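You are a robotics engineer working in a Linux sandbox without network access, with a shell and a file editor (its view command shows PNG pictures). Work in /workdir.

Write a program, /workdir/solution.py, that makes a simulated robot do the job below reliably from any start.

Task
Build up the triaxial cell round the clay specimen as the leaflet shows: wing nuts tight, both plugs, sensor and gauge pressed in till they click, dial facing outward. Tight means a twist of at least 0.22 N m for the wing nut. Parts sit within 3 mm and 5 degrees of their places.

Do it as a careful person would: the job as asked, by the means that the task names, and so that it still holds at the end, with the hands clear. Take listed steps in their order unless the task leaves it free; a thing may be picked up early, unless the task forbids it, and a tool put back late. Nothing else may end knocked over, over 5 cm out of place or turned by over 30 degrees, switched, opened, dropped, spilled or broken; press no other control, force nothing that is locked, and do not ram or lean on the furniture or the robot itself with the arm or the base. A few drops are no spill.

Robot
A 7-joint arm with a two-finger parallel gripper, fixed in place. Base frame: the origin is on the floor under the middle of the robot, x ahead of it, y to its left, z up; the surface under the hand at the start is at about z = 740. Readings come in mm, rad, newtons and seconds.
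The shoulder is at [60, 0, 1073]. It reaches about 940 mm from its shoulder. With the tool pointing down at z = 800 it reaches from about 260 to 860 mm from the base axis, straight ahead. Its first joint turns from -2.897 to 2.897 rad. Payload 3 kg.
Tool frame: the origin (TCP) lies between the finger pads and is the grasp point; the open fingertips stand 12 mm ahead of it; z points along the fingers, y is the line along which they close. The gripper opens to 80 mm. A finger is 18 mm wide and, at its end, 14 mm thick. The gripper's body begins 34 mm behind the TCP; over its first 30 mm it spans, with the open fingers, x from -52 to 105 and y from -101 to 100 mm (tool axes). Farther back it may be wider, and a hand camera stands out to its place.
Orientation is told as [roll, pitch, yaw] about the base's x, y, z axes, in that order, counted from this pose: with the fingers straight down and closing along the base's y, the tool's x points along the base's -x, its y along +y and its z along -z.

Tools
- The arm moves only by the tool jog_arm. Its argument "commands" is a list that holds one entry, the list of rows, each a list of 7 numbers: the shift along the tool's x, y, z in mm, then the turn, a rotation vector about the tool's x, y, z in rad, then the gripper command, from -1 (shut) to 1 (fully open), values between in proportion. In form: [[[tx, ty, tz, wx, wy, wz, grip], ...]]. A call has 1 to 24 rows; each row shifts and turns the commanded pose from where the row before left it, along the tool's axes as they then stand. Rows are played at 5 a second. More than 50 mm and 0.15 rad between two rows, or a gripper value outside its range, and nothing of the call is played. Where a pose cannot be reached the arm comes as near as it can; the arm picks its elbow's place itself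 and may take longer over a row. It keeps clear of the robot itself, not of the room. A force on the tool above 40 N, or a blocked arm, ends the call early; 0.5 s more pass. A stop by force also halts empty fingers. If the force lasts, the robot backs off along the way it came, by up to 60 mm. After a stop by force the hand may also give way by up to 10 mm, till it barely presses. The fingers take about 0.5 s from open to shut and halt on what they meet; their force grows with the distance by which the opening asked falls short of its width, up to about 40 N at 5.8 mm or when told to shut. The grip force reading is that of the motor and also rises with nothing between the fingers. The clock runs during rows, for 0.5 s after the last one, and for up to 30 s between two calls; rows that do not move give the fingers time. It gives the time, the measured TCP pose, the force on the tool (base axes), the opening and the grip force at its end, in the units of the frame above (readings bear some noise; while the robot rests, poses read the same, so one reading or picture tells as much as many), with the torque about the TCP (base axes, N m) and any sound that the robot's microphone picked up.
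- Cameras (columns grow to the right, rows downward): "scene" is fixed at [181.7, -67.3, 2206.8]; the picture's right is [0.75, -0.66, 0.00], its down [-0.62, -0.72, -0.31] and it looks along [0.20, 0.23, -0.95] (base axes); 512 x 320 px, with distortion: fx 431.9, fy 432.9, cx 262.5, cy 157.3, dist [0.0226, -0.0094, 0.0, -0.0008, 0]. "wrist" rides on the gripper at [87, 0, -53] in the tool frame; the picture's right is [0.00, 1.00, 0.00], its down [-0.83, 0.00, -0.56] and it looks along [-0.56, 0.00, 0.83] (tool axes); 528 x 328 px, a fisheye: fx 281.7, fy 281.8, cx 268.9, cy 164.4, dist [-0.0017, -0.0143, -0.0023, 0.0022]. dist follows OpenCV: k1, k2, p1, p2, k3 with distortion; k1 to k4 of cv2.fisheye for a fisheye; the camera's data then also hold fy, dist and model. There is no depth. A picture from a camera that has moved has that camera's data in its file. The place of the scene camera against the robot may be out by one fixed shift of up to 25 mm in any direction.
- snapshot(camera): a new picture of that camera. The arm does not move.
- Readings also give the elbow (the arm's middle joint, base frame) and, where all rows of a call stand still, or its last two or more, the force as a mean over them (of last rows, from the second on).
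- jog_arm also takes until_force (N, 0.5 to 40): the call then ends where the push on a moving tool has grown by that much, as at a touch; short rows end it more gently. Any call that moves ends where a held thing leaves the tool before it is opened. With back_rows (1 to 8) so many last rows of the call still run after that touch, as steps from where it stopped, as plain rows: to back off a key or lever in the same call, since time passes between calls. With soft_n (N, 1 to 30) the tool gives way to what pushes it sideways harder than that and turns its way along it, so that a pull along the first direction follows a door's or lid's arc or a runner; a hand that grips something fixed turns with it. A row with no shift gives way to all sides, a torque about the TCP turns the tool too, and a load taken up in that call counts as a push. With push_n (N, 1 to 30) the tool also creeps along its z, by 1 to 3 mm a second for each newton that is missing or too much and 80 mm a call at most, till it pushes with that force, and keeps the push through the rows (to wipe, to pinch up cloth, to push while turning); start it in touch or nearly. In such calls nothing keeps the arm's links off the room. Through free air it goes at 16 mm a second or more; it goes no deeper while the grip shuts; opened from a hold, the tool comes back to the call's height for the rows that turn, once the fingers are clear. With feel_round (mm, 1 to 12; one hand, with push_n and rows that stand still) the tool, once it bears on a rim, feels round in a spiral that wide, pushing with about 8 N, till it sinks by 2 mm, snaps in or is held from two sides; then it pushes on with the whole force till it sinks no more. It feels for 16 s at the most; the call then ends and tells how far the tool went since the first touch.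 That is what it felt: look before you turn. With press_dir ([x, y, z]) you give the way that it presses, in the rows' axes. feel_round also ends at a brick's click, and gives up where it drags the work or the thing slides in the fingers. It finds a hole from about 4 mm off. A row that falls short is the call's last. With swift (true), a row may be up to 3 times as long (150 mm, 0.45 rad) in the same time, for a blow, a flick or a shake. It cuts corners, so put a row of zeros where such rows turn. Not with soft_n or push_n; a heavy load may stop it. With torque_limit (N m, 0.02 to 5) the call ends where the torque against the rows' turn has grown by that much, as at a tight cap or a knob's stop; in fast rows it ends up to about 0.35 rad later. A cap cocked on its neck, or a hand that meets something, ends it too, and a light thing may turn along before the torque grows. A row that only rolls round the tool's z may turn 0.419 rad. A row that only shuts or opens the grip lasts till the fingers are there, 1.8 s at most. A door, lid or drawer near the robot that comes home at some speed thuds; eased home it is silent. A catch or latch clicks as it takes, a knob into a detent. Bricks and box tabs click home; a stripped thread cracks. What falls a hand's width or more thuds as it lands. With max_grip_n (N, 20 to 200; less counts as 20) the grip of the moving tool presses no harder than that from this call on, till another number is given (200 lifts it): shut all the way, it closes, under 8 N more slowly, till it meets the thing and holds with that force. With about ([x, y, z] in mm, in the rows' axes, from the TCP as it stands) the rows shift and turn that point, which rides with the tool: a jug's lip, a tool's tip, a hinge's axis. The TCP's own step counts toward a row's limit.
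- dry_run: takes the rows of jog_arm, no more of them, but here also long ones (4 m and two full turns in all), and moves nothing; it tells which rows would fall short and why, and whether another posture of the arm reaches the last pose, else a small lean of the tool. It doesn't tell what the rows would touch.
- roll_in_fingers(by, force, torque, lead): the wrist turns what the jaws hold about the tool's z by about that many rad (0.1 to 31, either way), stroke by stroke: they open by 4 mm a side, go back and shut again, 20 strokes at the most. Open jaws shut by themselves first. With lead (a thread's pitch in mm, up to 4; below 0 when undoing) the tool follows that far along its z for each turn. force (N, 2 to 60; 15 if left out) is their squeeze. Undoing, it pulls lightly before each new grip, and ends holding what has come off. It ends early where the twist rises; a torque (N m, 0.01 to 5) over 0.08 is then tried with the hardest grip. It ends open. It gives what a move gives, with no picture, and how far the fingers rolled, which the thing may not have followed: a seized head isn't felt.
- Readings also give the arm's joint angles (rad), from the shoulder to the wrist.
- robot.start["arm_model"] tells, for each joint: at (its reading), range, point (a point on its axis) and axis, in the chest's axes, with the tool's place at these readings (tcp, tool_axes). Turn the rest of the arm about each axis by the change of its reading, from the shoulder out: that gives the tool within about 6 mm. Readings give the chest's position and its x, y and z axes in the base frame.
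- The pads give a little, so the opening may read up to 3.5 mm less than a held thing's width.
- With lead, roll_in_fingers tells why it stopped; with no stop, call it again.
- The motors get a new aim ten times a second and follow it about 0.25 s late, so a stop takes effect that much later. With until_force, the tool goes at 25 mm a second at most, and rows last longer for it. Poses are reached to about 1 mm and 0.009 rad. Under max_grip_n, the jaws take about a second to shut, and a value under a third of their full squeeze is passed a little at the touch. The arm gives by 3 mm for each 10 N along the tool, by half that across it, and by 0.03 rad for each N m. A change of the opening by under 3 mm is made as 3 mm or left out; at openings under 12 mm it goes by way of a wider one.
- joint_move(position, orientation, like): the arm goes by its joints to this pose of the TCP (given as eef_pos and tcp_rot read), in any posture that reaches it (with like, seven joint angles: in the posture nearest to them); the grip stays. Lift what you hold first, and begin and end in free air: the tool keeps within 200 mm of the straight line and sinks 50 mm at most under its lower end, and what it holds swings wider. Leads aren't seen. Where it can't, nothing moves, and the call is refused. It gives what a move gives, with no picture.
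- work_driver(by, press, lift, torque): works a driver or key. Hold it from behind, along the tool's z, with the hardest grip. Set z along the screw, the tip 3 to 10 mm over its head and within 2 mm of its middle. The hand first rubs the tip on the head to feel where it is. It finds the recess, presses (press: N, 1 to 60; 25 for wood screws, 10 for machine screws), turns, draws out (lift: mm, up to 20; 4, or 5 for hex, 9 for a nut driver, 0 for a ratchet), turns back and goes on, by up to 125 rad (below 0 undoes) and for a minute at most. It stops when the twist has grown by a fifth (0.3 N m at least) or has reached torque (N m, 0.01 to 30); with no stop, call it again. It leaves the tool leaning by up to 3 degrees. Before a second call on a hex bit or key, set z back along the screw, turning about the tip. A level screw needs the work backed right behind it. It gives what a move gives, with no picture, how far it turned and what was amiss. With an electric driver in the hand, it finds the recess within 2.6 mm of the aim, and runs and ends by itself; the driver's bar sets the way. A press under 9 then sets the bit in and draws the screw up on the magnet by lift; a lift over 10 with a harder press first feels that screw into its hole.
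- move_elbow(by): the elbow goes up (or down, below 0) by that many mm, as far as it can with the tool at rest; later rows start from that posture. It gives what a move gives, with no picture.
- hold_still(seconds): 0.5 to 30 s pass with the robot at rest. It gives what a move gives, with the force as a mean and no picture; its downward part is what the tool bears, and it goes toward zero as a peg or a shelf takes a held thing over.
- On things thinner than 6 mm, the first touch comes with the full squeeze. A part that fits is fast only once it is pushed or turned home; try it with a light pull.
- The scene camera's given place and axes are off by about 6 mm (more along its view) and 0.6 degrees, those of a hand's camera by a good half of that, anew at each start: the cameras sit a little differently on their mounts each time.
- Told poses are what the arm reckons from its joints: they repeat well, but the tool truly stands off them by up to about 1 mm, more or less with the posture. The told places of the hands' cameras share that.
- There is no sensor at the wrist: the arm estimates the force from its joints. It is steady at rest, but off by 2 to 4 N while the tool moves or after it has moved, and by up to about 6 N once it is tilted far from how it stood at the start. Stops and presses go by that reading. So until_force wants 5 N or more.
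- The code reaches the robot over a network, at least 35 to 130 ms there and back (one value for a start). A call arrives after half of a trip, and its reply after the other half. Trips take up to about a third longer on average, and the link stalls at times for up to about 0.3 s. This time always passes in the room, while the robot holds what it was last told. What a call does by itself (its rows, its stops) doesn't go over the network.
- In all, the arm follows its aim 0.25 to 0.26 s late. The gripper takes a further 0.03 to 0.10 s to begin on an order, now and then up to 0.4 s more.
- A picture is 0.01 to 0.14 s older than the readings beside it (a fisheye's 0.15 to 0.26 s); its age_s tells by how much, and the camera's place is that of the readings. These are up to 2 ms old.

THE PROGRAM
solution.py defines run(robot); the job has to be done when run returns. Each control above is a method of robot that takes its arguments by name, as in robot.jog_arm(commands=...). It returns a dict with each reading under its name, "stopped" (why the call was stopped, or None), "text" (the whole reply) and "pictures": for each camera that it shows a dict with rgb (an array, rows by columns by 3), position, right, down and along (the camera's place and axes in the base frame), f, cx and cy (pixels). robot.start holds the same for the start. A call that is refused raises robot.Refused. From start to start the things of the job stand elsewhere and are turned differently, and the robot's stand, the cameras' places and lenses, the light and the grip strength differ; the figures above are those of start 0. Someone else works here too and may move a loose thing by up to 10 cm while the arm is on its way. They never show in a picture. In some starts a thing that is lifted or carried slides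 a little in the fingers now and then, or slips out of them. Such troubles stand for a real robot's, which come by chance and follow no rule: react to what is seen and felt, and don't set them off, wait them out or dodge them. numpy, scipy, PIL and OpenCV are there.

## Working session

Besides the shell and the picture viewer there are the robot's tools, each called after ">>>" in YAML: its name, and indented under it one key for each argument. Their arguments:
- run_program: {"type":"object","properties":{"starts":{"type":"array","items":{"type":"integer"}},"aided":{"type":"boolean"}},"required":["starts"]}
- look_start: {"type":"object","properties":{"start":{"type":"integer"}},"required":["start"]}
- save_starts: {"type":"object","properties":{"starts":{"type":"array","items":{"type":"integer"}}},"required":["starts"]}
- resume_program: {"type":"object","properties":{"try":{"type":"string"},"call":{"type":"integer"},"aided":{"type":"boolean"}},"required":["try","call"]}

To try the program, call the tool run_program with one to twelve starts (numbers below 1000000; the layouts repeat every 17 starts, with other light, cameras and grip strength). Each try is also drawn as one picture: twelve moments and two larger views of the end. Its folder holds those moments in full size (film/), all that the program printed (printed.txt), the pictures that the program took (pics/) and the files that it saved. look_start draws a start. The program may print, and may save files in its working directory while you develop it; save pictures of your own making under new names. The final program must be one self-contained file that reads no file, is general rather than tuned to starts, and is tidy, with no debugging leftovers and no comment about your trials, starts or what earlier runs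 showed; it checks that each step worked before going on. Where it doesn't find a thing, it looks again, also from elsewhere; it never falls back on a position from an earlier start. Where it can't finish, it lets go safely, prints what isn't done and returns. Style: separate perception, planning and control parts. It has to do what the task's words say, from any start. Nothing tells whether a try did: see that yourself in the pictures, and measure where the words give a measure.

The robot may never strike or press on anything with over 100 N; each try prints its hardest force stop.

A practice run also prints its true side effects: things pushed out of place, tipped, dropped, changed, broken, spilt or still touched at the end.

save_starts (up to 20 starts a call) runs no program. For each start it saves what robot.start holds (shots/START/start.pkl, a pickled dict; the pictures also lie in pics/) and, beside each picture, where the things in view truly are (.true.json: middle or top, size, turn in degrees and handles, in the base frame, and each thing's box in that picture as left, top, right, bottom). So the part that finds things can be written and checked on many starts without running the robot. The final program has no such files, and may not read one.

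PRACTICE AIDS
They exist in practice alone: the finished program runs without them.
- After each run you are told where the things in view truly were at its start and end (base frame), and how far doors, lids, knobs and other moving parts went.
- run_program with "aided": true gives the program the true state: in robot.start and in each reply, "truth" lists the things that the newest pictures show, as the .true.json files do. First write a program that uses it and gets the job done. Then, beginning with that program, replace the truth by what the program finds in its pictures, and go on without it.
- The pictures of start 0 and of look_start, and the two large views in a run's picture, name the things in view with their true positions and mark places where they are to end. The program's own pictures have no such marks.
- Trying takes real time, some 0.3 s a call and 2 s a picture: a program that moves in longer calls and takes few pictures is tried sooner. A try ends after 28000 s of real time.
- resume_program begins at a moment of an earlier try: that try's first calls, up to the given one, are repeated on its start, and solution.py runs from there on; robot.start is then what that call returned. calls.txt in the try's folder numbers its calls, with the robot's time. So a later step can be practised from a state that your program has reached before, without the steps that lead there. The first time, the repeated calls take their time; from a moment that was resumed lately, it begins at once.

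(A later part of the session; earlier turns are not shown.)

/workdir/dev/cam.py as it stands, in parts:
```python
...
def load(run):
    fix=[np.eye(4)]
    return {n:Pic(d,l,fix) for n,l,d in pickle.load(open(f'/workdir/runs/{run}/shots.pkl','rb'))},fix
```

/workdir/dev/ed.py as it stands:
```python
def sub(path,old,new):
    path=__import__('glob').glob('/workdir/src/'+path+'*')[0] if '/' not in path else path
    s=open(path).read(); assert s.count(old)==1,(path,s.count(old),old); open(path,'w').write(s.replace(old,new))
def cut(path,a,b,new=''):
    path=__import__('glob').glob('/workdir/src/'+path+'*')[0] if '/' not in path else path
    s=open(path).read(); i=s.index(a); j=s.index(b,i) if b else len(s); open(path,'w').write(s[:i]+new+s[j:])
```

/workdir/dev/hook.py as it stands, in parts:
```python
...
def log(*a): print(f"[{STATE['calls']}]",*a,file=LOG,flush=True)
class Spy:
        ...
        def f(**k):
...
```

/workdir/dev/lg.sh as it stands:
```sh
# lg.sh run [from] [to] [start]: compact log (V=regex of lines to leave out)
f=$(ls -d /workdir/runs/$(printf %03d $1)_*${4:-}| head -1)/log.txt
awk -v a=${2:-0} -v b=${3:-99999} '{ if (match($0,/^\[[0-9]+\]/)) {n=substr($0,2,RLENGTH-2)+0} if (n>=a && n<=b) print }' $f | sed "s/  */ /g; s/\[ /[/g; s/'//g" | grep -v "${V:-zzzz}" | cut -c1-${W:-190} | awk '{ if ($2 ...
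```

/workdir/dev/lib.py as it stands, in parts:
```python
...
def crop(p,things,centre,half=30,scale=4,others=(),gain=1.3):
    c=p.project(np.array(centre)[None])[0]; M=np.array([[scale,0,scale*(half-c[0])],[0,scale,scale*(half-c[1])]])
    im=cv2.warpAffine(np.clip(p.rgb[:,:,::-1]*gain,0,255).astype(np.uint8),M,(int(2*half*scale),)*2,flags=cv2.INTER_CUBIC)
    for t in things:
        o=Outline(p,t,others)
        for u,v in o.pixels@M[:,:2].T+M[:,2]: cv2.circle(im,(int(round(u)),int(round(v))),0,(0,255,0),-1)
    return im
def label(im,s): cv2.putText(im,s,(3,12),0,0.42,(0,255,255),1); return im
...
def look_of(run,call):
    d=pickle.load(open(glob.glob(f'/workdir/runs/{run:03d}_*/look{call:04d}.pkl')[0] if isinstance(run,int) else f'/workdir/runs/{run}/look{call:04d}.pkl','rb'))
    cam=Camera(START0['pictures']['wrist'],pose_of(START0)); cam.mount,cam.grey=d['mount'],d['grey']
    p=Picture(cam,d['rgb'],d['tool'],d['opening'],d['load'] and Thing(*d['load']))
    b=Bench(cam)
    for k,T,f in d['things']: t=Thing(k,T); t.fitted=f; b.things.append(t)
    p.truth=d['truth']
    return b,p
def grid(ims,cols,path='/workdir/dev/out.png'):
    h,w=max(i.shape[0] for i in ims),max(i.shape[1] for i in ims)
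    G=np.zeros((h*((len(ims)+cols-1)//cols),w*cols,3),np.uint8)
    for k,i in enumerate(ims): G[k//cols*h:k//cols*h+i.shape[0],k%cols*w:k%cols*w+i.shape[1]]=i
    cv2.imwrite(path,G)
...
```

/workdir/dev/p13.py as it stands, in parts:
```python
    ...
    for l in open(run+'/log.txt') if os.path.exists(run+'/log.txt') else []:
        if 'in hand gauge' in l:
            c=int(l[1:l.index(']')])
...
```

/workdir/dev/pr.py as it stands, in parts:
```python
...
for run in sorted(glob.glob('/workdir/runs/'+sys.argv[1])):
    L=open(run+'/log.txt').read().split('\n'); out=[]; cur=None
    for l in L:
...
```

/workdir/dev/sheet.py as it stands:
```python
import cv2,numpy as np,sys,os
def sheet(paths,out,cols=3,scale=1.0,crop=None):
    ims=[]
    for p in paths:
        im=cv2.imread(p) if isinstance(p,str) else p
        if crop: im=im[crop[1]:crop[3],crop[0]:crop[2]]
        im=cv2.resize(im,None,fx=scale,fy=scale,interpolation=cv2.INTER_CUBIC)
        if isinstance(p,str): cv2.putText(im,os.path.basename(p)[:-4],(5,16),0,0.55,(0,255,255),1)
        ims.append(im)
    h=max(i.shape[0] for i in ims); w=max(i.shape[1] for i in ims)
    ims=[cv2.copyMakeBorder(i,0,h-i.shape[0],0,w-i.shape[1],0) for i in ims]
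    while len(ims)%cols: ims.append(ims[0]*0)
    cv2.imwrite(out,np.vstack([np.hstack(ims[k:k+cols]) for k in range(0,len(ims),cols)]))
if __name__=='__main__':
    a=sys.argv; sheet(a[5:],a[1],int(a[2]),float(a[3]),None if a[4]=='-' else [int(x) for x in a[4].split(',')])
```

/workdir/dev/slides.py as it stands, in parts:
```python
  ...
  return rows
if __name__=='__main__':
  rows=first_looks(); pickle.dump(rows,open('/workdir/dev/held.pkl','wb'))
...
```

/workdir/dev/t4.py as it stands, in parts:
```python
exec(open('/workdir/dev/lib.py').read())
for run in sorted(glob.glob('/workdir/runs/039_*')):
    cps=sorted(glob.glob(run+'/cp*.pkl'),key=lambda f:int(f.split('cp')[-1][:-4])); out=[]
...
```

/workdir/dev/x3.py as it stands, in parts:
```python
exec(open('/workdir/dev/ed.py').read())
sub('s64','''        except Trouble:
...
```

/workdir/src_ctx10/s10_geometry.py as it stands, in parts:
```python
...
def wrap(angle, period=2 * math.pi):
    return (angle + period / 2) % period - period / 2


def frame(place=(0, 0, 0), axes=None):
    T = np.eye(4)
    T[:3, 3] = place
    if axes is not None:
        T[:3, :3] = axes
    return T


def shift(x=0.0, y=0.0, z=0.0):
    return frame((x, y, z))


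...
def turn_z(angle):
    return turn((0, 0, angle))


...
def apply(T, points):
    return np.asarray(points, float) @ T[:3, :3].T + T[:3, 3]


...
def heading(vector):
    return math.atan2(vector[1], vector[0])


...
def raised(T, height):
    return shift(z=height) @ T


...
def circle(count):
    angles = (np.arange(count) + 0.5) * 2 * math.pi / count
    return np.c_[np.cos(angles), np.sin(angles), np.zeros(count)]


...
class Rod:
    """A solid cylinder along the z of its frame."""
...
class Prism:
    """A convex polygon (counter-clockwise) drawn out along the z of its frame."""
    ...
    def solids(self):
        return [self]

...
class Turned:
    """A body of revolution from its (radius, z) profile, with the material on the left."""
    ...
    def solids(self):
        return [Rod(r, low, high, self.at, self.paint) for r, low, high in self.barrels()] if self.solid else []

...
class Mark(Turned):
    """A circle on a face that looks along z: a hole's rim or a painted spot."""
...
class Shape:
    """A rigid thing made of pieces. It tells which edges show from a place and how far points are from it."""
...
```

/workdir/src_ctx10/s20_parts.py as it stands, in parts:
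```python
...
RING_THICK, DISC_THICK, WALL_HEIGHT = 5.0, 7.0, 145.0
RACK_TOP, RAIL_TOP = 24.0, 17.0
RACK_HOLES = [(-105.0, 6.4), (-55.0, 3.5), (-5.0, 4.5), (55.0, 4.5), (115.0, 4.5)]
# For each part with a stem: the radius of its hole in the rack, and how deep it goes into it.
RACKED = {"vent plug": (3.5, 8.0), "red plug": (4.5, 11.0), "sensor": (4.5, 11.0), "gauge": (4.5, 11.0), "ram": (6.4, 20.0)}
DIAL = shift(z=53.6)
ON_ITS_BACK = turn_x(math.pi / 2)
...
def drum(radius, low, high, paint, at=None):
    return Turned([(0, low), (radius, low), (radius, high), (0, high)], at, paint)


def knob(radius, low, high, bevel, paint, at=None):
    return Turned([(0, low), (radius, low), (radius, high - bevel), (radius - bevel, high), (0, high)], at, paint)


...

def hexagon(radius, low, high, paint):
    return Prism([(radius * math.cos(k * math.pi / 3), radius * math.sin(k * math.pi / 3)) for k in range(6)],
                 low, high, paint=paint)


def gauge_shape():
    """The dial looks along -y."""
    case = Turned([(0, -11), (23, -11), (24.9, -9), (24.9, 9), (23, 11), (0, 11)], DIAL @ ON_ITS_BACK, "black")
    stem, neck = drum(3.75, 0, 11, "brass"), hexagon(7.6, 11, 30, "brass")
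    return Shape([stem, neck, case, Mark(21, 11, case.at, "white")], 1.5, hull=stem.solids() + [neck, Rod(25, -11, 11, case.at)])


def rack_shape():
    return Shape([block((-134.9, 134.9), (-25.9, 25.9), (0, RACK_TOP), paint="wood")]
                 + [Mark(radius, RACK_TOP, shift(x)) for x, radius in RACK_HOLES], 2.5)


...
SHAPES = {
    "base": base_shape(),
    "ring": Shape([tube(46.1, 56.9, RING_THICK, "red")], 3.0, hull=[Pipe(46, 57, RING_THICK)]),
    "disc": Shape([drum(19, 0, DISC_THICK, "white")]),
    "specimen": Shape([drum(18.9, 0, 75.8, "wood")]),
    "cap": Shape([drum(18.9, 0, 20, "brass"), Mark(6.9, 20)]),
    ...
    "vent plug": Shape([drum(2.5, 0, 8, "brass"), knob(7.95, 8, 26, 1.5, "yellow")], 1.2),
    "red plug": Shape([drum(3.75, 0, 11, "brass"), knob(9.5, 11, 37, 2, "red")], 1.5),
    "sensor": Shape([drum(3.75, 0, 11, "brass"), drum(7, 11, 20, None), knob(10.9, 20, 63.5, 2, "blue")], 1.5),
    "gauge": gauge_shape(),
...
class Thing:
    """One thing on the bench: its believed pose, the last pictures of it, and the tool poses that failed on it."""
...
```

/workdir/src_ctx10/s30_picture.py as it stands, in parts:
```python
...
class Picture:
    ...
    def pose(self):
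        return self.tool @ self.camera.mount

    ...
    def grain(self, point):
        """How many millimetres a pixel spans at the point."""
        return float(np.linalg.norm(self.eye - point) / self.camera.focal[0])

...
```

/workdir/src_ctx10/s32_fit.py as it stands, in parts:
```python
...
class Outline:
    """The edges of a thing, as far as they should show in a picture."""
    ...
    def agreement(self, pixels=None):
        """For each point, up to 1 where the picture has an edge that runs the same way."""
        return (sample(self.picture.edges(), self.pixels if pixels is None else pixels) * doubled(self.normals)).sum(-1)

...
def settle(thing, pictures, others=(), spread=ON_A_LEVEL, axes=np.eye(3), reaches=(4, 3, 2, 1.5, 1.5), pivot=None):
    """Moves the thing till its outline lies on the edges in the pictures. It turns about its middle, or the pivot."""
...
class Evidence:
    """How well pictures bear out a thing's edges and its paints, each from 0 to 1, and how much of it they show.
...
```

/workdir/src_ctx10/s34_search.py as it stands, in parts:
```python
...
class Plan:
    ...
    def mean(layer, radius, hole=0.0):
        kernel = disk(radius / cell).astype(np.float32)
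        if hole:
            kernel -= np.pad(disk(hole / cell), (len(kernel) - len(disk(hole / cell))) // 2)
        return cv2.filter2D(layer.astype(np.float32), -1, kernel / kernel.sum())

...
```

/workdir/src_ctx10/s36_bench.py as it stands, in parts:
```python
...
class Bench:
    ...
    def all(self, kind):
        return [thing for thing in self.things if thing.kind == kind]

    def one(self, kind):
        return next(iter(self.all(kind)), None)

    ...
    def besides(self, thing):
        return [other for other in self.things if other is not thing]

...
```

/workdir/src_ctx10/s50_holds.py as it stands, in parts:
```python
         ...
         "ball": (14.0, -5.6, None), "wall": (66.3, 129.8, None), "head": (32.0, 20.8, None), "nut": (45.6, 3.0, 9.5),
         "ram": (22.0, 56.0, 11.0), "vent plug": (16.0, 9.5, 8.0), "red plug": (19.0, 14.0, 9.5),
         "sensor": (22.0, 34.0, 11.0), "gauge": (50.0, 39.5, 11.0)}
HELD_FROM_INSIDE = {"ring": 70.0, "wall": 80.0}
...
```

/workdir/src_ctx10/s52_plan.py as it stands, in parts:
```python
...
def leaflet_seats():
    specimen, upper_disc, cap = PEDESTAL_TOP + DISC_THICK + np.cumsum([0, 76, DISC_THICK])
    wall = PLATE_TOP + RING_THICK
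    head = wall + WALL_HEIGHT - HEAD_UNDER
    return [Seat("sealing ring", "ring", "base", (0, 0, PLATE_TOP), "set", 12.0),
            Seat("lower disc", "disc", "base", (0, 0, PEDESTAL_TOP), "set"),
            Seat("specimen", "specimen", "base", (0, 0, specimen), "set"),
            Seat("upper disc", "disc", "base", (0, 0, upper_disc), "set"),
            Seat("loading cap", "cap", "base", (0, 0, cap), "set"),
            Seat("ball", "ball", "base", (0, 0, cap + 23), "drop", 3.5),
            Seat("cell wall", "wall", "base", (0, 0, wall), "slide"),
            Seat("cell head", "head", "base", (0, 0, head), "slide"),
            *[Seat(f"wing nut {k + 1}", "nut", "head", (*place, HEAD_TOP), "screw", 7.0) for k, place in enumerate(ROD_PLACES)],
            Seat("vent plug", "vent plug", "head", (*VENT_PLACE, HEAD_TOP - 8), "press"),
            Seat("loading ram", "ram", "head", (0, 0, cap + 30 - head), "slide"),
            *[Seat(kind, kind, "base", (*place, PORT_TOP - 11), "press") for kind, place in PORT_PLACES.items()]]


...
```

```bash
cd /workdir; cat > dev/t5.py <<'E'
exec(open('/workdir/dev/lib.py').read())
ims=[]
for run,c in (('039_start83',1284),('039_start83',1300),('039_start72',1235),('039_start72',1250),('039_start68',1366),('039_start68',1381)):
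    cs=sorted(int(f[-8:-4]) for f in glob.glob(f'/workdir/runs/{run}/look*.pkl')); c=min(cs,key=lambda x:abs(x-c))
    b,p=look_of(run,c); g=p.load or b.one('gauge'); p.load=None
    tr=[t for t in p.truth if 'gauge' in t['name']]
    print(run,c,round(math.degrees(heading(g.pose[:3,0])),1),tr[0]['yaw'],g.middle,tr[0]['centre'])
    ims.append(label(crop(p,[g],apply(g.pose,(0,0,45)),110,1.9,[],1.2),f'{run[-2:]} {c}'))
grid(ims[0::2]+ims[1::2],3)
E
python3 dev/t5.py
```

```text
039_start83 1284 -171.3 -167.0 [705.97 117.18 792.3 ] [706.0, 117.0, 791.0]
039_start83 1300 152.4 157.0 [561.27 516.1  826.7 ] [562.0, 517.0, 826.0]
039_start72 1235 -148.1 -150.0 [720.88 112.78 792.3 ] [721.0, 113.0, 791.0]
039_start72 1250 103.6 101.0 [561.07 376.28 826.5 ] [560.0, 377.0, 826.0]
039_start68 1367 -77.5 -79.0 [666.55 148.29 792.3 ] [666.0, 148.0, 791.0]
039_start68 1381 -47.7 -48.0 [458.58 347.55 826.5 ] [458.0, 347.0, 826.0]
```

View /workdir/dev/out.png

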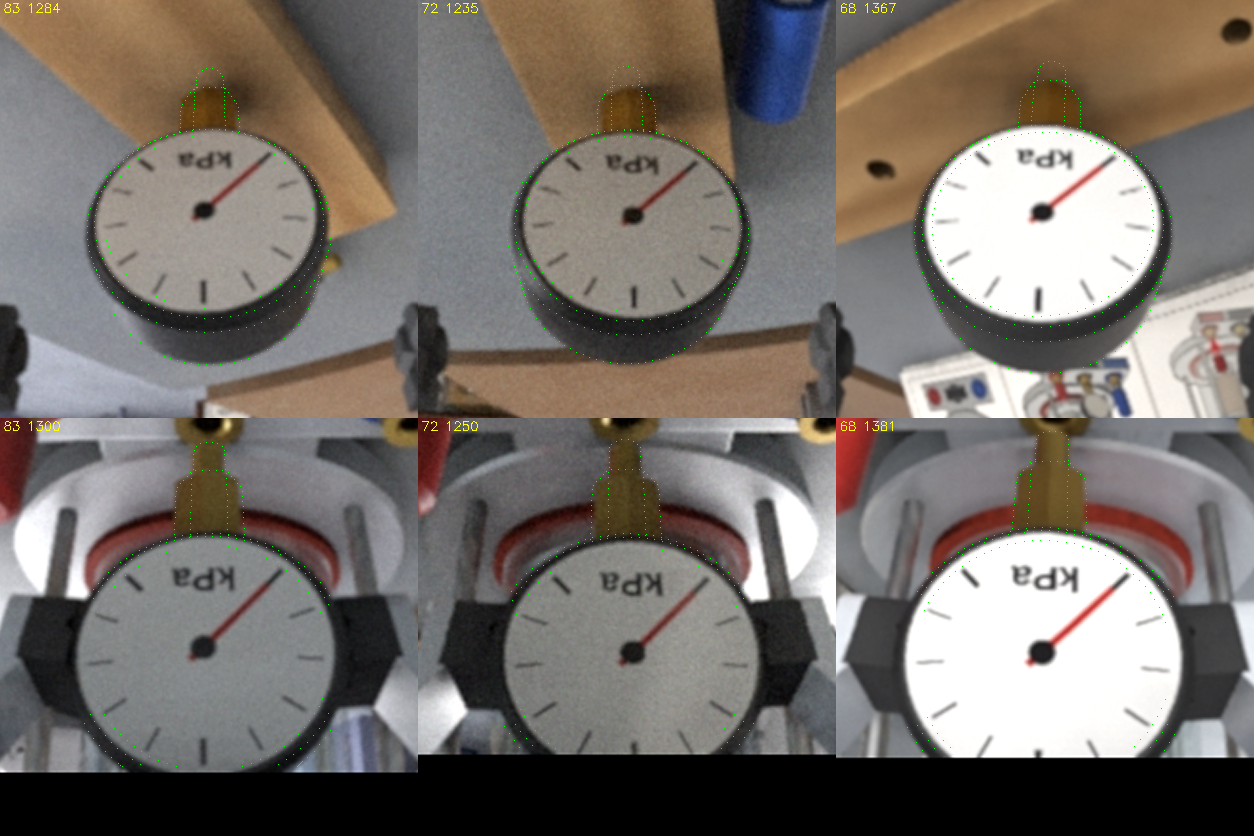

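```bash
cd /workdir; sed -n '/^class Turned/,/^class Prism/p;/^class Mark/,/^class Shape/p' src/s10*; sed -n '/^class Shape/,$p' src/s10*; sed -n '/def edge_offsets/,/^$/p' src/s30*; python3 - <<'E'
import pickle,glob
d=pickle.load(open('/workdir/runs/039_start83/look1284.pkl','rb'))
print([t for t in d['truth'] if 'gauge' in t['name']])
E
```

```text
class Turned:
    """A body of revolution from its (radius, z) profile, with the material on the left."""

    def __init__(self, profile, at=None, paint=None, solid=True):
        self.profile, self.paint, self.solid = np.asarray(profile, float), paint, solid
        self.at = np.eye(4) if at is None else at
        steps = unit(np.diff(self.profile, axis=0))
        self.normals = np.c_[steps[:, 1], -steps[:, 0]]

    def creases(self, spacing):
        rows = []
        for (radius, z), before, after in zip(self.profile[1:-1], self.normals[:-1], self.normals[1:]):
            kind = RIDGE if before[0] * after[1] - before[1] * after[0] >= 0 else GROOVE
            for out in circle(max(12, round(2 * math.pi * radius / spacing))):
                rows.append((radius * out + z * UP, np.cross(UP, out), before[0] * out + before[1] * UP,
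                             after[0] * out + after[1] * UP, kind))
        return rows

    def spots(self, spacing):
        return [(radius * out + z * UP, normal[0] * out + normal[1] * UP)
                for a, b, normal in zip(self.profile, self.profile[1:], self.normals) if np.linalg.norm(b - a) > 3
                for radius, z in midpoints(a, b, spacing) for out in circle(2 + int(6.3 * radius / spacing))]

    def barrels(self):
        return [(a[0], a[1], b[1]) for a, b in zip(self.profile, self.profile[1:]) if a[0] == b[0] and b[1] > a[1]]

    def solids(self):
        return [Rod(r, low, high, self.at, self.paint) for r, low, high in self.barrels()] if self.solid else []

    def horizon(self, eye, spacing):
        """The lines along which the sight grazes the barrels: (points, direction) in this body's frame."""
        lines, away = [], max(math.hypot(eye[0], eye[1]), 1e-6)
        for radius, low, high in self.barrels():
            if away > radius and high - low > 2.5:
                for side in (-1, 1):
                    angle = heading(eye) + side * math.acos(radius / away)
                    foot = radius * np.array([math.cos(angle), math.sin(angle), 0])
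                    points = midpoints(foot + low * UP, foot + high * UP, spacing)
                    lines.append((points, np.tile(UP, (len(points), 1))))
        return lines


class Ball:
    """A sphere round the origin of its frame."""

    def __init__(self, radius, paint=None):
        self.radius, self.paint, self.at = radius, paint, np.eye(4)

    def distance(self, points):
        return np.linalg.norm(points, axis=-1) - self.radius

    def span(self, origins, rays, inset):
        return round_span(origins, rays, self.radius - inset)

    def skin(self, spacing):
        return np.vstack([self.radius * (math.cos(a) * circle(16) + math.sin(a) * UP) for a in np.linspace(-1.5, 1.5, 9)])

    def creases(self, spacing):
        return []

    def spots(self, spacing):
        return [(point, unit(point)) for point in self.skin(spacing) if point[2] > 0.75 * self.radius]

    def solids(self):
        return [self]

    def horizon(self, eye, spacing):
        """A polished ball vanishes where it mirrors the bench. What shows is the line where it mirrors the horizon."""
        normals = unit(unit(eye) + circle(24))
        return [(self.radius * normals, unit(np.roll(normals, -1, 0) - np.roll(normals, 1, 0)))]


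class Mark(Turned):
class Mark(Turned):
    """A circle on a face that looks along z: a hole's rim or a painted spot."""
    """A circle on a face that looks along z: a hole's rim or a painted spot."""


    def __init__(self, radius, z, at=None, paint=None):
    def __init__(self, radius, z, at=None, paint=None):
        super().__init__([(radius + 0.01, z), (radius, z), (0, z)], at, paint, solid=False)
        super().__init__([(radius + 0.01, z), (radius, z), (0, z)], at, paint, solid=False)
        self.bulk = Rod(radius + 1, z - 0.5, z + 0.5, at)
        self.bulk = Rod(radius + 1, z - 0.5, z + 0.5, at)




class Shape:
class Shape:
    """A rigid thing made of pieces. It tells which edges show from a place and how far points are from it."""

    def __init__(self, pieces, spacing=2.0, hull=None):
        self.pieces, self.spacing = pieces, spacing
        self.solids = [solid for piece in pieces for solid in piece.solids()]
        self.hull = hull or self.solids
        marks = [piece for piece in pieces if isinstance(piece, Mark)]
        rows = [(apply(piece.at, p), *(np.array([t, a, b]) @ piece.at[:3, :3].T), kind)
                for piece in pieces for p, t, a, b, kind in piece.creases(spacing)]
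        self.creases = [np.array(column) for column in zip(*rows)]
        rows = [(apply(piece.at, p), piece.at[:3, :3] @ normal, piece.paint)
                for piece in pieces if piece.paint for p, normal in piece.spots(1.5 * spacing)
                if not any(mark is not piece and mark.bulk.distance(apply(piece.at, p)) < 0 for mark in marks)]
        self.spots = [np.array(column) for column in zip(*rows)]
        self.skin = np.vstack([solid.skin(min(3.0, 1.3 * spacing)) for solid in self.hull])
        self.lumps = [solid.skin(2 * spacing) for solid in self.hull]
        self.middle = (self.skin.min(0) + self.skin.max(0)) / 2
        self.size = float(np.linalg.norm(self.skin - self.middle, axis=1).max())

    def distance(self, points):
        return np.min([solid.distance(points) for solid in self.hull], axis=0)

    def hides(self, points, eye, inset=0.35):
        hidden = np.zeros(len(points), bool)
        for solid in self.solids:
            enter, leave = solid.span(points, eye - points, inset)
            hidden |= (enter < leave) & (leave > 0) & (enter < 1)
        return hidden

    def outline(self, eye):
        """Points on the edges that show from the eye, and the edges' directions, in the shape's frame."""
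        points, tangents = [], []
        if self.creases:
            p, t, first, second, kind = self.creases
            facing = (((eye - p) * first).sum(1) > 0).astype(int) + (((eye - p) * second).sum(1) > 0)
            shows = np.choose(kind, [facing > 0, facing == 2, facing == 1])
            points.append(p[shows])
            tangents.append(t[shows])
        for piece in self.pieces:
            for p, t in piece.horizon(apply(inverse(piece.at), eye), self.spacing):
                points.append(apply(piece.at, p))
                tangents.append(t @ piece.at[:3, :3].T)
        points, tangents = np.vstack(points), np.vstack(tangents)
        shows = ~self.hides(points, eye)
        return points[shows], tangents[shows]

    def coat(self, eye):
        """Painted points that face the eye, and their paints."""
        points, normals, paints = self.spots
        shows = ((unit(eye - points) * normals).sum(1) > 0.45) & ~self.hides(points, eye)
        return points[shows], paints[shows]
class Shape:
    """A rigid thing made of pieces. It tells which edges show from a place and how far points are from it."""

    def __init__(self, pieces, spacing=2.0, hull=None):
        self.pieces, self.spacing = pieces, spacing
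        self.solids = [solid for piece in pieces for solid in piece.solids()]
        self.hull = hull or self.solids
        marks = [piece for piece in pieces if isinstance(piece, Mark)]
        rows = [(apply(piece.at, p), *(np.array([t, a, b]) @ piece.at[:3, :3].T), kind)
                for piece in pieces for p, t, a, b, kind in piece.creases(spacing)]
        self.creases = [np.array(column) for column in zip(*rows)]
        rows = [(apply(piece.at, p), piece.at[:3, :3] @ normal, piece.paint)
                for piece in pieces if piece.paint for p, normal in piece.spots(1.5 * spacing)
                if not any(mark is not piece and mark.bulk.distance(apply(piece.at, p)) < 0 for mark in marks)]
        self.spots = [np.array(column) for column in zip(*rows)]
        self.skin = np.vstack([solid.skin(min(3.0, 1.3 * spacing)) for solid in self.hull])
        self.lumps = [solid.skin(2 * spacing) for solid in self.hull]
        self.middle = (self.skin.min(0) + self.skin.max(0)) / 2
        self.size = float(np.linalg.norm(self.skin - self.middle, axis=1).max())

    def distance(self, points):
        return np.min([solid.distance(points) for solid in self.hull], axis=0)

    def hides(self, points, eye, inset=0.35):
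        hidden = np.zeros(len(points), bool)
        for solid in self.solids:
            enter, leave = solid.span(points, eye - points, inset)
            hidden |= (enter < leave) & (leave > 0) & (enter < 1)
        return hidden

    def outline(self, eye):
        """Points on the edges that show from the eye, and the edges' directions, in the shape's frame."""
        points, tangents = [], []
        if self.creases:
            p, t, first, second, kind = self.creases
            facing = (((eye - p) * first).sum(1) > 0).astype(int) + (((eye - p) * second).sum(1) > 0)
            shows = np.choose(kind, [facing > 0, facing == 2, facing == 1])
            points.append(p[shows])
            tangents.append(t[shows])
        for piece in self.pieces:
            for p, t in piece.horizon(apply(inverse(piece.at), eye), self.spacing):
                points.append(apply(piece.at, p))
                tangents.append(t @ piece.at[:3, :3].T)
        points, tangents = np.vstack(points), np.vstack(tangents)
        shows = ~self.hides(points, eye)
        return points[shows], tangents[shows]

    def coat(self, eye):
        """Painted points that face the eye, and their paints."""
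        points, normals, paints = self.spots
        shows = ((unit(eye - points) * normals).sum(1) > 0.45) & ~self.hides(points, eye)
        return points[shows], paints[shows]
    def edge_offsets(self, pixels, normals, reach):
        """How far along each normal the likeliest edge lies, and how clear it is."""
        steps = np.arange(-reach - 1, reach + 1.01, 0.5)
        line = pixels[:, None] + normals[:, None] * steps[:, None]
        along = normals[:, None, ::-1] * (-1, 1)
        profile = sum(sample(self.tones, line + side * along, cv2.INTER_CUBIC) for side in (-1, 0, 1)) / 3
        slope = np.sqrt(((profile[:, 2:] - profile[:, :-2]) ** 2).mean(2))
        before, middle, after, steps = slope[:, :-2], slope[:, 1:-1], slope[:, 2:], steps[2:-2]
        merit = np.sqrt(middle) * (middle >= np.maximum(before, after)) * np.exp(-(steps / reach) ** 2)
        best = np.arange(len(pixels)), merit.argmax(1)
        a, b, c = before[best], middle[best], after[best]
        offsets = steps[best[1]] + 0.25 * np.clip((a - c) / (a - 2 * b + c - 1e-9), -1, 1)
        return offsets, (merit[best] > 0) * b ** 2 / (b ** 2 + self.floor ** 2)
[{'name': 'pressure gauge', 'centre': [706.0, 117.0, 791.0], 'size': [50.0, 22.0, 79.0], 'yaw': -167.0, 'tilt': 0, 'foot_top_z': [752.0, 831.0]}]
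```

```bash
cd /workdir; cat > dev/t6.py <<'E'
exec(open('/workdir/dev/lib.py').read())
import re
S=[]
for run in sorted(glob.glob('/workdir/runs/039_*'))+['/workdir/runs/038_start52','/workdir/runs/038_start65']:
    for l in open(run+'/log.txt'):
        if 'in hand gauge' in l or 'confirm gauge' in l:
            c=int(l[1:l.index(']')])
            try: b,p=look_of(os.path.basename(run),c)
            except Exception: continue
            g=p.load or b.one('gauge'); held=p.load is not None
            tr=[t for t in p.truth if 'gauge' in t['name']]
            if not tr or np.linalg.norm(p.eye-g.middle)>260 or 3<tr[0]['tilt']<87: continue
            p.load=None
            S.append((os.path.basename(run),c,held,g.pose,tr[0]))
pickle.dump(S,open('/workdir/dev/gauges.pkl','wb')); print(len(S),sum(s[2] for s in S),sum(s[4]['tilt']<45 for s in S))
E
python3 dev/t6.py; cat > dev/t7.py <<'E'
exec(open('/workdir/dev/lib.py').read())
S=pickle.load(open('/workdir/dev/gauges.pkl','rb'))
D=[]
for run,c,held,T,tr in S:
    if tr['tilt']>45: continue
    b,p=look_of(run,c); p.load=None
    T=frame(tr['centre'])@turn_z(math.radians(tr['yaw']))@shift(z=-39.5)
    D.append((p,T,held,b.besides(b.one('gauge'))))
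D=D[::2]
def shape(v):
    at=shift(z=54)@ON_ITS_BACK
    case=Turned([(0,-v['t']),(v['R']-v['c'],-v['t']),(v['R'],v['c']-v['t']),(v['R'],v['t']-v['c']),(v['R']-v['c'],v['t']),(0,v['t'])],at,'black')
    stem,neck=drum(v['r'],v['foot'],v['l'],'brass'),hexagon(v['h'],v['l'],30,'brass')
    pieces=[stem,neck,case]+[Mark(v['w'],v['t']+v['wz'],at,'white')]
    return Shape(pieces,1.5)
def score(v):
    SHAPES['gauge']=shape(v); tot=[]
    for p,T,held,o in D:
        g=settle(Thing('gauge',T),[p],o,np.array([1,1,1,0.01,0.01,0.006]),reaches=(3,2,1.5))
        tot.append(Outline(p,g,o).agreement().mean())
    return np.mean(tot)
v=dict(w=22.3,wz=0.0,t=11,R=24.9,c=2,r=3.75,l=11.5,h=7.6,foot=0)
best=score(v); print(len(D),best)
for step in (0.5,0.25):
  for k in v:
    for sg in (1,-1):
        while True:
            u=dict(v); u[k]=v[k]+sg*step
            if u['wz']<0 or u['c']<0.1: break
            s=score(u)
            if s>best: best,v=s,u
            else: break
  print(best,v,flush=True)
E
time python3 dev/t7.py
```

```text
94 44 50
25 0.6611732770464243
0.6876909278123712 {'w': 22.3, 'wz': 0.0, 't': 11, 'R': 24.9, 'c': 2.5, 'r': 3.75, 'l': 12.5, 'h': 7.1, 'foot': 0.5}
0.6891373601642524 {'w': 22.05, 'wz': 0.25, 't': 11, 'R': 24.9, 'c': 2.5, 'r': 3.5, 'l': 12.25, 'h': 7.1, 'foot': 0.25}
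real	0m15.503s
user	0m15.526s
sys	0m0.171s
```

```bash
cd /workdir; python3 - <<'E'
import pickle,glob,collections
C=collections.defaultdict(collections.Counter)
for f in glob.glob('/workdir/runs/039_start[78][370]/look*.pkl'):
    for t in pickle.load(open(f,'rb'))['truth']:
        if t['tilt']<2 and any(k in t['name'] for k in('plug','sensor','gauge','ram','block')) and t['foot_top_z'][0]<770: C[t['name']][(tuple(t['foot_top_z']),t['size'][2])]+=1
for k,v in C.items(): print(k,v.most_common(4))
E
cat > dev/t8.py <<'E'
exec(open('/workdir/dev/lib.py').read())
S=pickle.load(open('/workdir/dev/gauges.pkl','rb'))
old=SHAPES['gauge']
def shape(h=7.4,hz=0,mark=22.3):
    at=shift(z=54)@ON_ITS_BACK
    case=Turned([(0,-11),(22.4,-11),(24.9,-8.5),(24.9,8.5),(22.4,11),(0,11)],at,'black')
    stem,neck=drum(3.6,0,12,'brass'),hexagon(h,12,30,'brass')
    if hz: neck=Prism([(h*math.sin(k*math.pi/3),-h*math.cos(k*math.pi/3)) for k in range(6)],12,30,paint='brass')
    return Shape([stem,neck,case,Mark(mark,11,at,'white')],1.5)
D=[(look_of(run,c),held,T,tr) for run,c,held,T,tr in S if tr['tilt']<45]
for name,sh,dz in (('old',old,0),('new',shape(),-1),('newhex',shape(hz=1),-1)):
    SHAPES['gauge']=sh; E={0:[],1:[]}; M=[]
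    for (b,p),held,T,tr in D:
        p.load=None; o=b.besides(b.one('gauge'))
        if held: g=settle(Thing('gauge',T),[p],(),np.array([1,0.3,1,0.002,0.002,0.1]),T[:3,:3]@turn_z(math.pi/2)[:3,:3],(4,3,2,1.5,1.5),pivot=(0,0,54))
        else: g=settle(Thing('gauge',raised(T,dz)),[p],o)
        E[held].append(math.degrees(wrap(heading(g.pose[:3,0])-math.radians(tr['yaw'])))); M.append(Evidence(g,[p],o).edges)
    print(name,np.mean(M).round(3))
    for h in E: print('  ',h,np.round(E[h],1),np.std(E[h]).round(2))
E
python3 dev/t8.py
```

```text
loading ram [(((740.0, 816.0), 76.0), 568)]
red blanking plug [(((766.0, 804.0), 38.0), 11)]
blue pressure sensor [(((752.0, 816.0), 64.0), 2)]
pressure gauge [(((766.0, 845.0), 79.0), 20), (((752.0, 831.0), 79.0), 4)]
old 0.435
   0 [ 1.5  1.   1.9  2.3 -1.6 -0.4  2.4  2.9 -0.1  1.8 -4.3 -4.7  0.3  0.  -2.4 -3.2] 2.36
   1 [ 1.   0.2  3.   2.3  0.9  0.5 -1.7 -1.7  6.1  4.4  0.5 -0.8  0.  -0.6  1.2 -0.  -0.1  0.1 -1.7  6.8 -1.7 -0.7  0.2  0.4 -5.9 -8.3 -1.2  0.3  3.2 -0.8  1.6  1.3 -0.6
 -0.8] 2.73
new 0.593
   0 [-1.  -1.5 -0.5 -0.6 -0.4 -1.4 -0.  -0.5 -0.1 -0.1 -0.3 -0.2  0.   0.1 -0.8  0.1] 0.48
   1 [ 2.2  1.7 -0.9 -0.9 -0.3 -0.2  1.5 -0.7  0.5  6.2  3.5 -0.3  1.   0.1  0.3  0.2 -0.2  0.  -0.6 -0.5 -0.8 -0.5  0.3 -0.1 -0.7 -0.7 -0.4  0.1 -0.3 -0.6  2.2  3.5 -3.1
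 -3.1] 1.72
newhex 0.727
   0 [-0.4 -1.3 -0.5 -0.6 -0.4 -1.3  0.1 -0.5 -0.2 -0.1 -0.3 -0.2  0.   0.1 -0.8  0.1] 0.44
   1 [-0.3 -0.6 -0.9 -0.8 -0.4 -0.3  0.7 -0.9  0.4  5.5  0.7 -0.3 -0.4 -0.6  0.4  0.3 -0.2  0.  -0.6 -0.5 -0.7 -0.6  0.5 -0.4 -0.6 -0.6  1.1  1.1 -0.5 -0.7  1.7  1.4 -3.
 -3. ] 1.37
```

```bash
cd /workdir; V='zzz' N=60 W=170 bash dev/lg.sh 39 812 968 81; ls dev/*.png | head -30
```

```text
 | L-6.3 [0.30.3]
[814] RUN DOWN True 1.0
[814] SITS True [0.6 0. 1. ]
[814] CHECKPOINT wing nut 4 t 1322.6 cpu 212
[819] confirm nut 0.26 moved [-0.6 0.3 -0. ] 0.058 TB [-0.8 -0.6 0.4] t0 y57
[822] confirm nut 0.42 moved [-0.1 0.1 -0. ] 0.002 TB [-0.7 -0.7 0.4] t0 y57 | L-0.2 [0.50.3]
[849] jog_ torque_limit=0.45 [490.2 418.7 940.2] F [1.8, 0.0, 1.4] M 0.35 yaw 0.625 w 22.4 [stopped in row 11: the held thing left the tool]
[851] jog_ torque_limit=0.45 [490.1 418.6 940.1] F [2.5, -0.1, 0.7] M 0.45 yaw 0.571 w 22.8 [stopped in row 10: the torque grew by the amount asked]
[853] TIGHT True
[858] confirm nut 0.3 moved [-0.6 0.1 0. ] 0.039 TB [-0.3 -0.6 0.1] t0 y-78
[861] confirm nut 0.45 moved [0.1 -0. 0. ] 0.004 TB [-0.4 -0.6 0.1] t0 y-78 | L0.3 [-0.1-0.1]
[881] jog_ torque_limit=0.45 [340.5 421.5 940.9] F [3.5, 0.7, -0.6] M 0.31 yaw 0.384 w 21.2 [stopped in row 18: the held thing left the tool]
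[885] jog_ torque_limit=0.45 [340.7 421.7 941.2] F [3.1, 1.0, 1.6] M 0.55 yaw 2.806 w 21.8 [stopped in row 11: the held thing left the tool]
[887] jog_ torque_limit=0.45 [341.1 421.7 941.2] F [1.6, -0.1, 2.0] M 0.46 yaw 2.698 w 23.6 [stopped in row 11: the held thing left the tool]
[889] TIGHT True
[894] confirm nut 0.14 moved [-0.5 -0.2 0. ] 0.018 TB [0.3 -0. 0.2] t0 y57
[898] confirm nut 0.29 moved [0.1 -0.1 0. ] 0.005 TB [0.2 0. 0.2] t0 y57 | L-0.4 [0.3-0.4]
[923] jog_ torque_limit=0.45 [416.8 495. 940.1] F [2.0, -0.3, 0.6] M 0.15 yaw 1.299 w 28.0 [stopped in row 10: the torque grew by the amount asked]
[925] jog_ torque_limit=0.45 [416.6 495.1 940.1] F [1.9, 0.0, 1.0] M 0.57 yaw 1.197 w 21.6 [stopped in row 11: the torque grew by the amount asked]
[927] TIGHT True
[933] confirm nut 0.26 moved [-0.6 -0.1 0. ] 0.06 TB [0.5 0.3 0.1] t0 y128
[937] confirm nut 0.37 moved [0.2 -0.1 -0. ] 0.004 TB [0.3 0.4 0.1] t0 y128 | L0.4 [0.30.3]
[962] jog_ torque_limit=0.45 [413.9 344.9 940.6] F [1.7, 0.4, 0.7] M 0.26 yaw 2.391 w 21.6 [stopped in row 14: the torque grew by the amount asked]
[964] jog_ torque_limit=0.45 [413.9 344.8 940.6] F [3.7, -1.4, -0.7] M 0.42 yaw 2.279 w 20.0 [stopped in row 11: the torque grew by the amount asked]
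[966] TIGHT True
[966] CHECKPOINT tight t 1709.3 cpu 216
[966] PICK vent plug [361.5 118.4 748. ] cost 27 tilt 50 40 -> press head w 16.0 True 27.0
dev/a.png
dev/b.png
dev/c.png
dev/m_a.png
dev/m_b.png
dev/o1.png
dev/out.png
dev/out1.png
dev/z.png
```

```bash
cd /workdir; find . -name 'L*.png' | head; for d in runs/039_*; do grep -B1 'TIGHT' $d/log.txt | grep -o ' M [-0-9.]* ' | tr -d '\n'; echo; done; grep -h 'torque_limit=0.45' runs/039_*/log.txt | grep -c 'left the tool';  grep -h 'torque_limit=0.45' runs/039_*/log.txt | grep -c 'grew'
```

```text
./runs/003_start0/L4.png
./runs/003_start0/L5.png
./runs/003_start0/L3.png
./runs/003_start0/L1.png
./runs/003_start0/L7.png
./runs/003_start0/L8.png
./runs/003_start0/L6.png
./runs/003_start0/L0.png
./runs/003_start0/L2.png
 M 0.54  M -0.08  M 0.03  M 0.23 
 M 0.17  M 0.42  M 0.31  M 0.31 
 M 0.15  M 0.3  M 0.09  M 0.55 
 M 0.27  M -0.1  M 0.04  M 0.12 
 M 0.36  M -0.07  M 0.14  M 0.35 
 M 0.42  M 0.3  M 0.25  M 0.15 
 M 0.29  M 0.17  M 0.33  M 0.25 
 M 0.45  M 0.46  M 0.57  M 0.42 
 M 0.32  M 0.34  M 0.14  M 0.43 
69
46
```

```bash
cd /workdir; python3 - <<'E'
import cv2,numpy as np
ims=[cv2.imread(f'runs/003_start0/L{k}.png') for k in range(9)]
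print([i.shape for i in ims])
ims=[cv2.resize(i,(528,328),interpolation=cv2.INTER_AREA) for i in ims]
cv2.imwrite('dev/out.png',np.vstack([np.hstack(ims[k:k+3]) for k in (0,3,6)]))
E
```

```text
[(984, 1584, 3), (984, 1584, 3), (984, 1584, 3), (984, 1584, 3), (984, 1584, 3), (984, 1584, 3), (984, 1584, 3), (984, 1584, 3), (984, 1584, 3)]
```

View /workdir/dev/out.png

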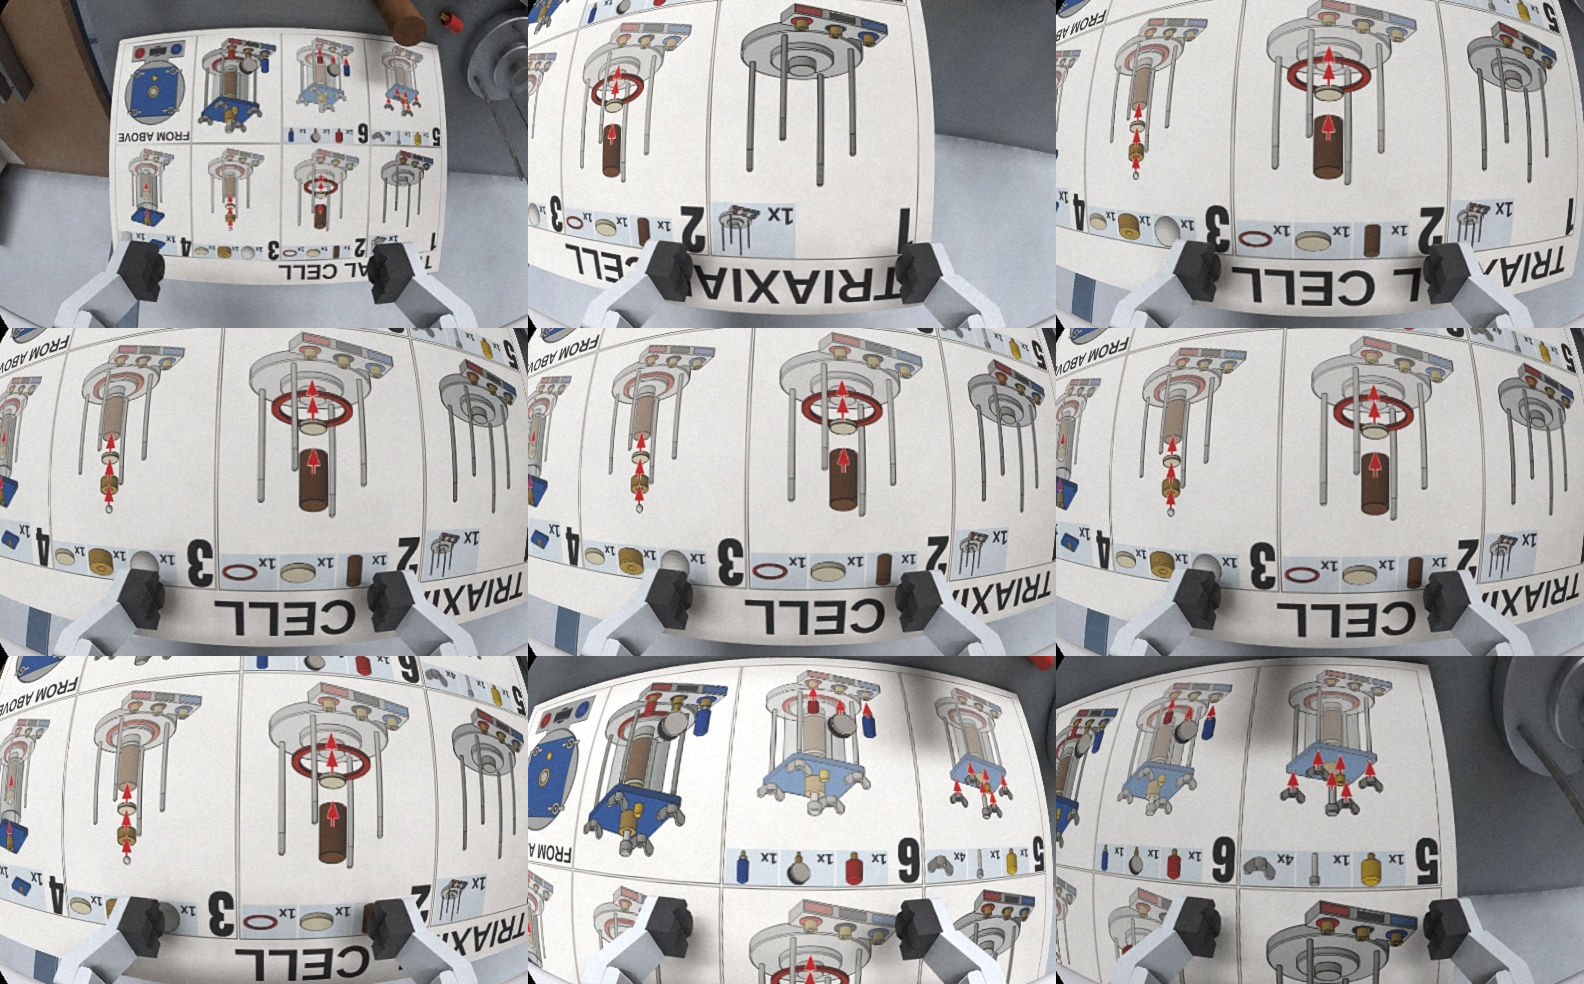

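```bash
cd /workdir; cat > dev/x4.py <<'E'
exec(open('/workdir/dev/ed.py').read())
sub('s20','"red plug": (4.5, 11.0), "sensor": (4.5, 11.0), "gauge": (4.5, 11.0)','"red plug": (4.5, STEM), "sensor": (4.5, STEM), "gauge": (4.5, STEM)')
sub('s20','RACK_TOP, RAIL_TOP = 24.0, 17.0','RACK_TOP, RAIL_TOP, STEM = 24.0, 17.0, 12.0')
sub('s20','DIAL = shift(z=53.6)','DIAL = shift(z=54.0)')
cut('s20','def hexagon(','def rack_shape','''def gauge_shape():
    """The dial looks along -y."""
    case = Turned([(0, -11), (22.4, -11), (24.9, -8.5), (24.9, 8.5), (22.4, 11), (0, 11)], DIAL @ ON_ITS_BACK, "black")
    stem, neck = drum(3.6, 0, STEM, "brass"), Prism(7.4 * circle(6)[:, :2], STEM, 30, turn_z(math.pi / 2), "brass")
    return Shape([stem, neck, case, Mark(22.3, 11, case.at, "white")], 1.5,
                 hull=stem.solids() + [neck, Rod(25, -11, 11, case.at)])


''')
sub('s20','drum(3.75, 0, 11, "brass"), knob(9.5, 11, 37, 2, "red")','drum(3.6, 0, STEM, "brass"), knob(9.5, STEM, 38, 2, "red")')
sub('s20','drum(3.75, 0, 11, "brass"), drum(7, 11, 20, None), knob(10.9, 20, 63.5, 2, "blue")','drum(3.6, 0, STEM, "brass"), drum(7, STEM, 20, None), knob(10.9, 20, 64, 2, "blue")')
sub('s52','PORT_TOP - 11)','PORT_TOP - STEM)')
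sub('s50','"gauge": (50.0, 39.5, 11.0)','"gauge": (50.0, 40.0, 11.0)')
sub('s50','"red plug": (19.0, 14.0, 9.5)','"red plug": (19.0, 15.0, 9.5)')
E
python3 dev/x4.py; sed -n '/^class Prism/,/def distance/p' src/s10*; cat > dev/fitshape.py <<'E'
exec(open('/workdir/dev/lib.py').read())
def samples(kind,n=24,runs='039_*',held=None):
    S=[]
    for run in sorted(glob.glob('/workdir/runs/'+runs)):
        for l in open(run+'/log.txt'):
            if 'in hand '+kind in l and held is not False or 'confirm '+kind in l and held is not True: S.append((os.path.basename(run),int(l[1:l.index(']')])))
    D=[]
    for run,c in S[::max(1,len(S)//n)]:
        try: b,p=look_of(run,c)
        except Exception: continue
        h=p.load is not None and p.load.kind==kind
        if not h and not b.all(kind): continue
        g=p.load if h else min(b.all(kind),key=lambda t:np.linalg.norm(t.middle-p.tool[:3,3]))
        if np.linalg.norm(p.eye-g.middle)>260: continue
        if h: p.load=None
        D.append((p,g.pose,h,b.besides(g)))
    return D
def optimise(kind,shape,v,D):
    def score(v):
        SHAPES[kind]=shape(v); tot=[]
        for p,T,held,o in D:
            g=settle(Thing(kind,T),[p],o,np.array([2,2,0.5,0.01,0.01,0.05]),reaches=(3,2,1.5))
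            a=Outline(p,g,o).agreement(); tot.append(a.mean() if len(a) else 0)
        return np.mean(tot)
    best=score(v); print(kind,len(D),round(best,3))
    for step in (0.5,0.25):
      for k in v:
        for sg in (1,-1):
            while True:
                u=dict(v); u[k]=round(v[k]+sg*step,2)
                if u[k]<0: break
                s=score(u)
                if s>best+0.001: best,v=s,u
                else: break
    print('  ',round(best,3),v,flush=True); SHAPES[kind]=shape(v)
    return [crop(p,[settle(Thing(kind,T),[p],o,np.array([2,2,0.5,0.01,0.01,0.05]))],Thing(kind,T).middle,1.1*SHAPES[kind].size/p.grain(T[:3,3]),110/(1.1*SHAPES[kind].size/p.grain(T[:3,3])),o,1.3) for p,T,h,o in D[::max(1,len(D)//6)][:6]]
if __name__=='__main__':
    ims=[]
    ims+=optimise('red plug',lambda v:Shape([drum(v['r'],0,v['l'],'brass'),knob(v['R'],v['l'],v['L'],v['c'],'red')],1.5),dict(r=3.6,l=12,R=9.5,L=38,c=2),samples('red plug'))
    ims+=optimise('vent plug',lambda v:Shape([drum(v['r'],0,v['l'],'brass'),knob(v['R'],v['l'],v['L'],v['c'],'yellow')],1.2),dict(r=2.5,l=8,R=7.95,L=26,c=1.5),samples('vent plug'))
    ims+=optimise('sensor',lambda v:Shape([drum(v['r'],0,v['l'],'brass'),drum(v['h'],v['l'],v['m'],None),knob(v['R'],v['m'],v['L'],v['c'],'blue')],1.5),dict(r=3.6,l=12,h=7,m=20,R=10.9,L=64,c=2),samples('sensor'))
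    grid(ims,6)
E
python3 dev/fitshape.py
```

```text
class Prism:
    """A convex polygon (counter-clockwise) drawn out along the z of its frame."""

    def __init__(self, corners, low, high, at=None, paint=None):
        self.corners = np.c_[np.asarray(corners, float), np.zeros(len(corners))]
        self.low, self.high, self.paint = low, high, paint
        self.at = np.eye(4) if at is None else at
        self.into = inverse(self.at)
        self.sides = unit(np.cross(np.roll(self.corners, -1, 0) - self.corners, UP))
        self.normals = np.vstack([self.sides, UP, -UP])
        self.offsets = np.r_[(self.sides * self.corners).sum(1), high, -low]

    def distance(self, points):
red plug 31 0.526
   0.622 {'r': 3.6, 'l': 11.5, 'R': 9.75, 'L': 36.75, 'c': 2.75}
vent plug 28 0.62
   0.632 {'r': 2.5, 'l': 8, 'R': 7.45, 'L': 26, 'c': 1.75}
sensor 32 0.492
   0.637 {'r': 4.1, 'l': 11.25, 'h': 7, 'm': 21.25, 'R': 10.65, 'L': 62.75, 'c': 2.5}
```

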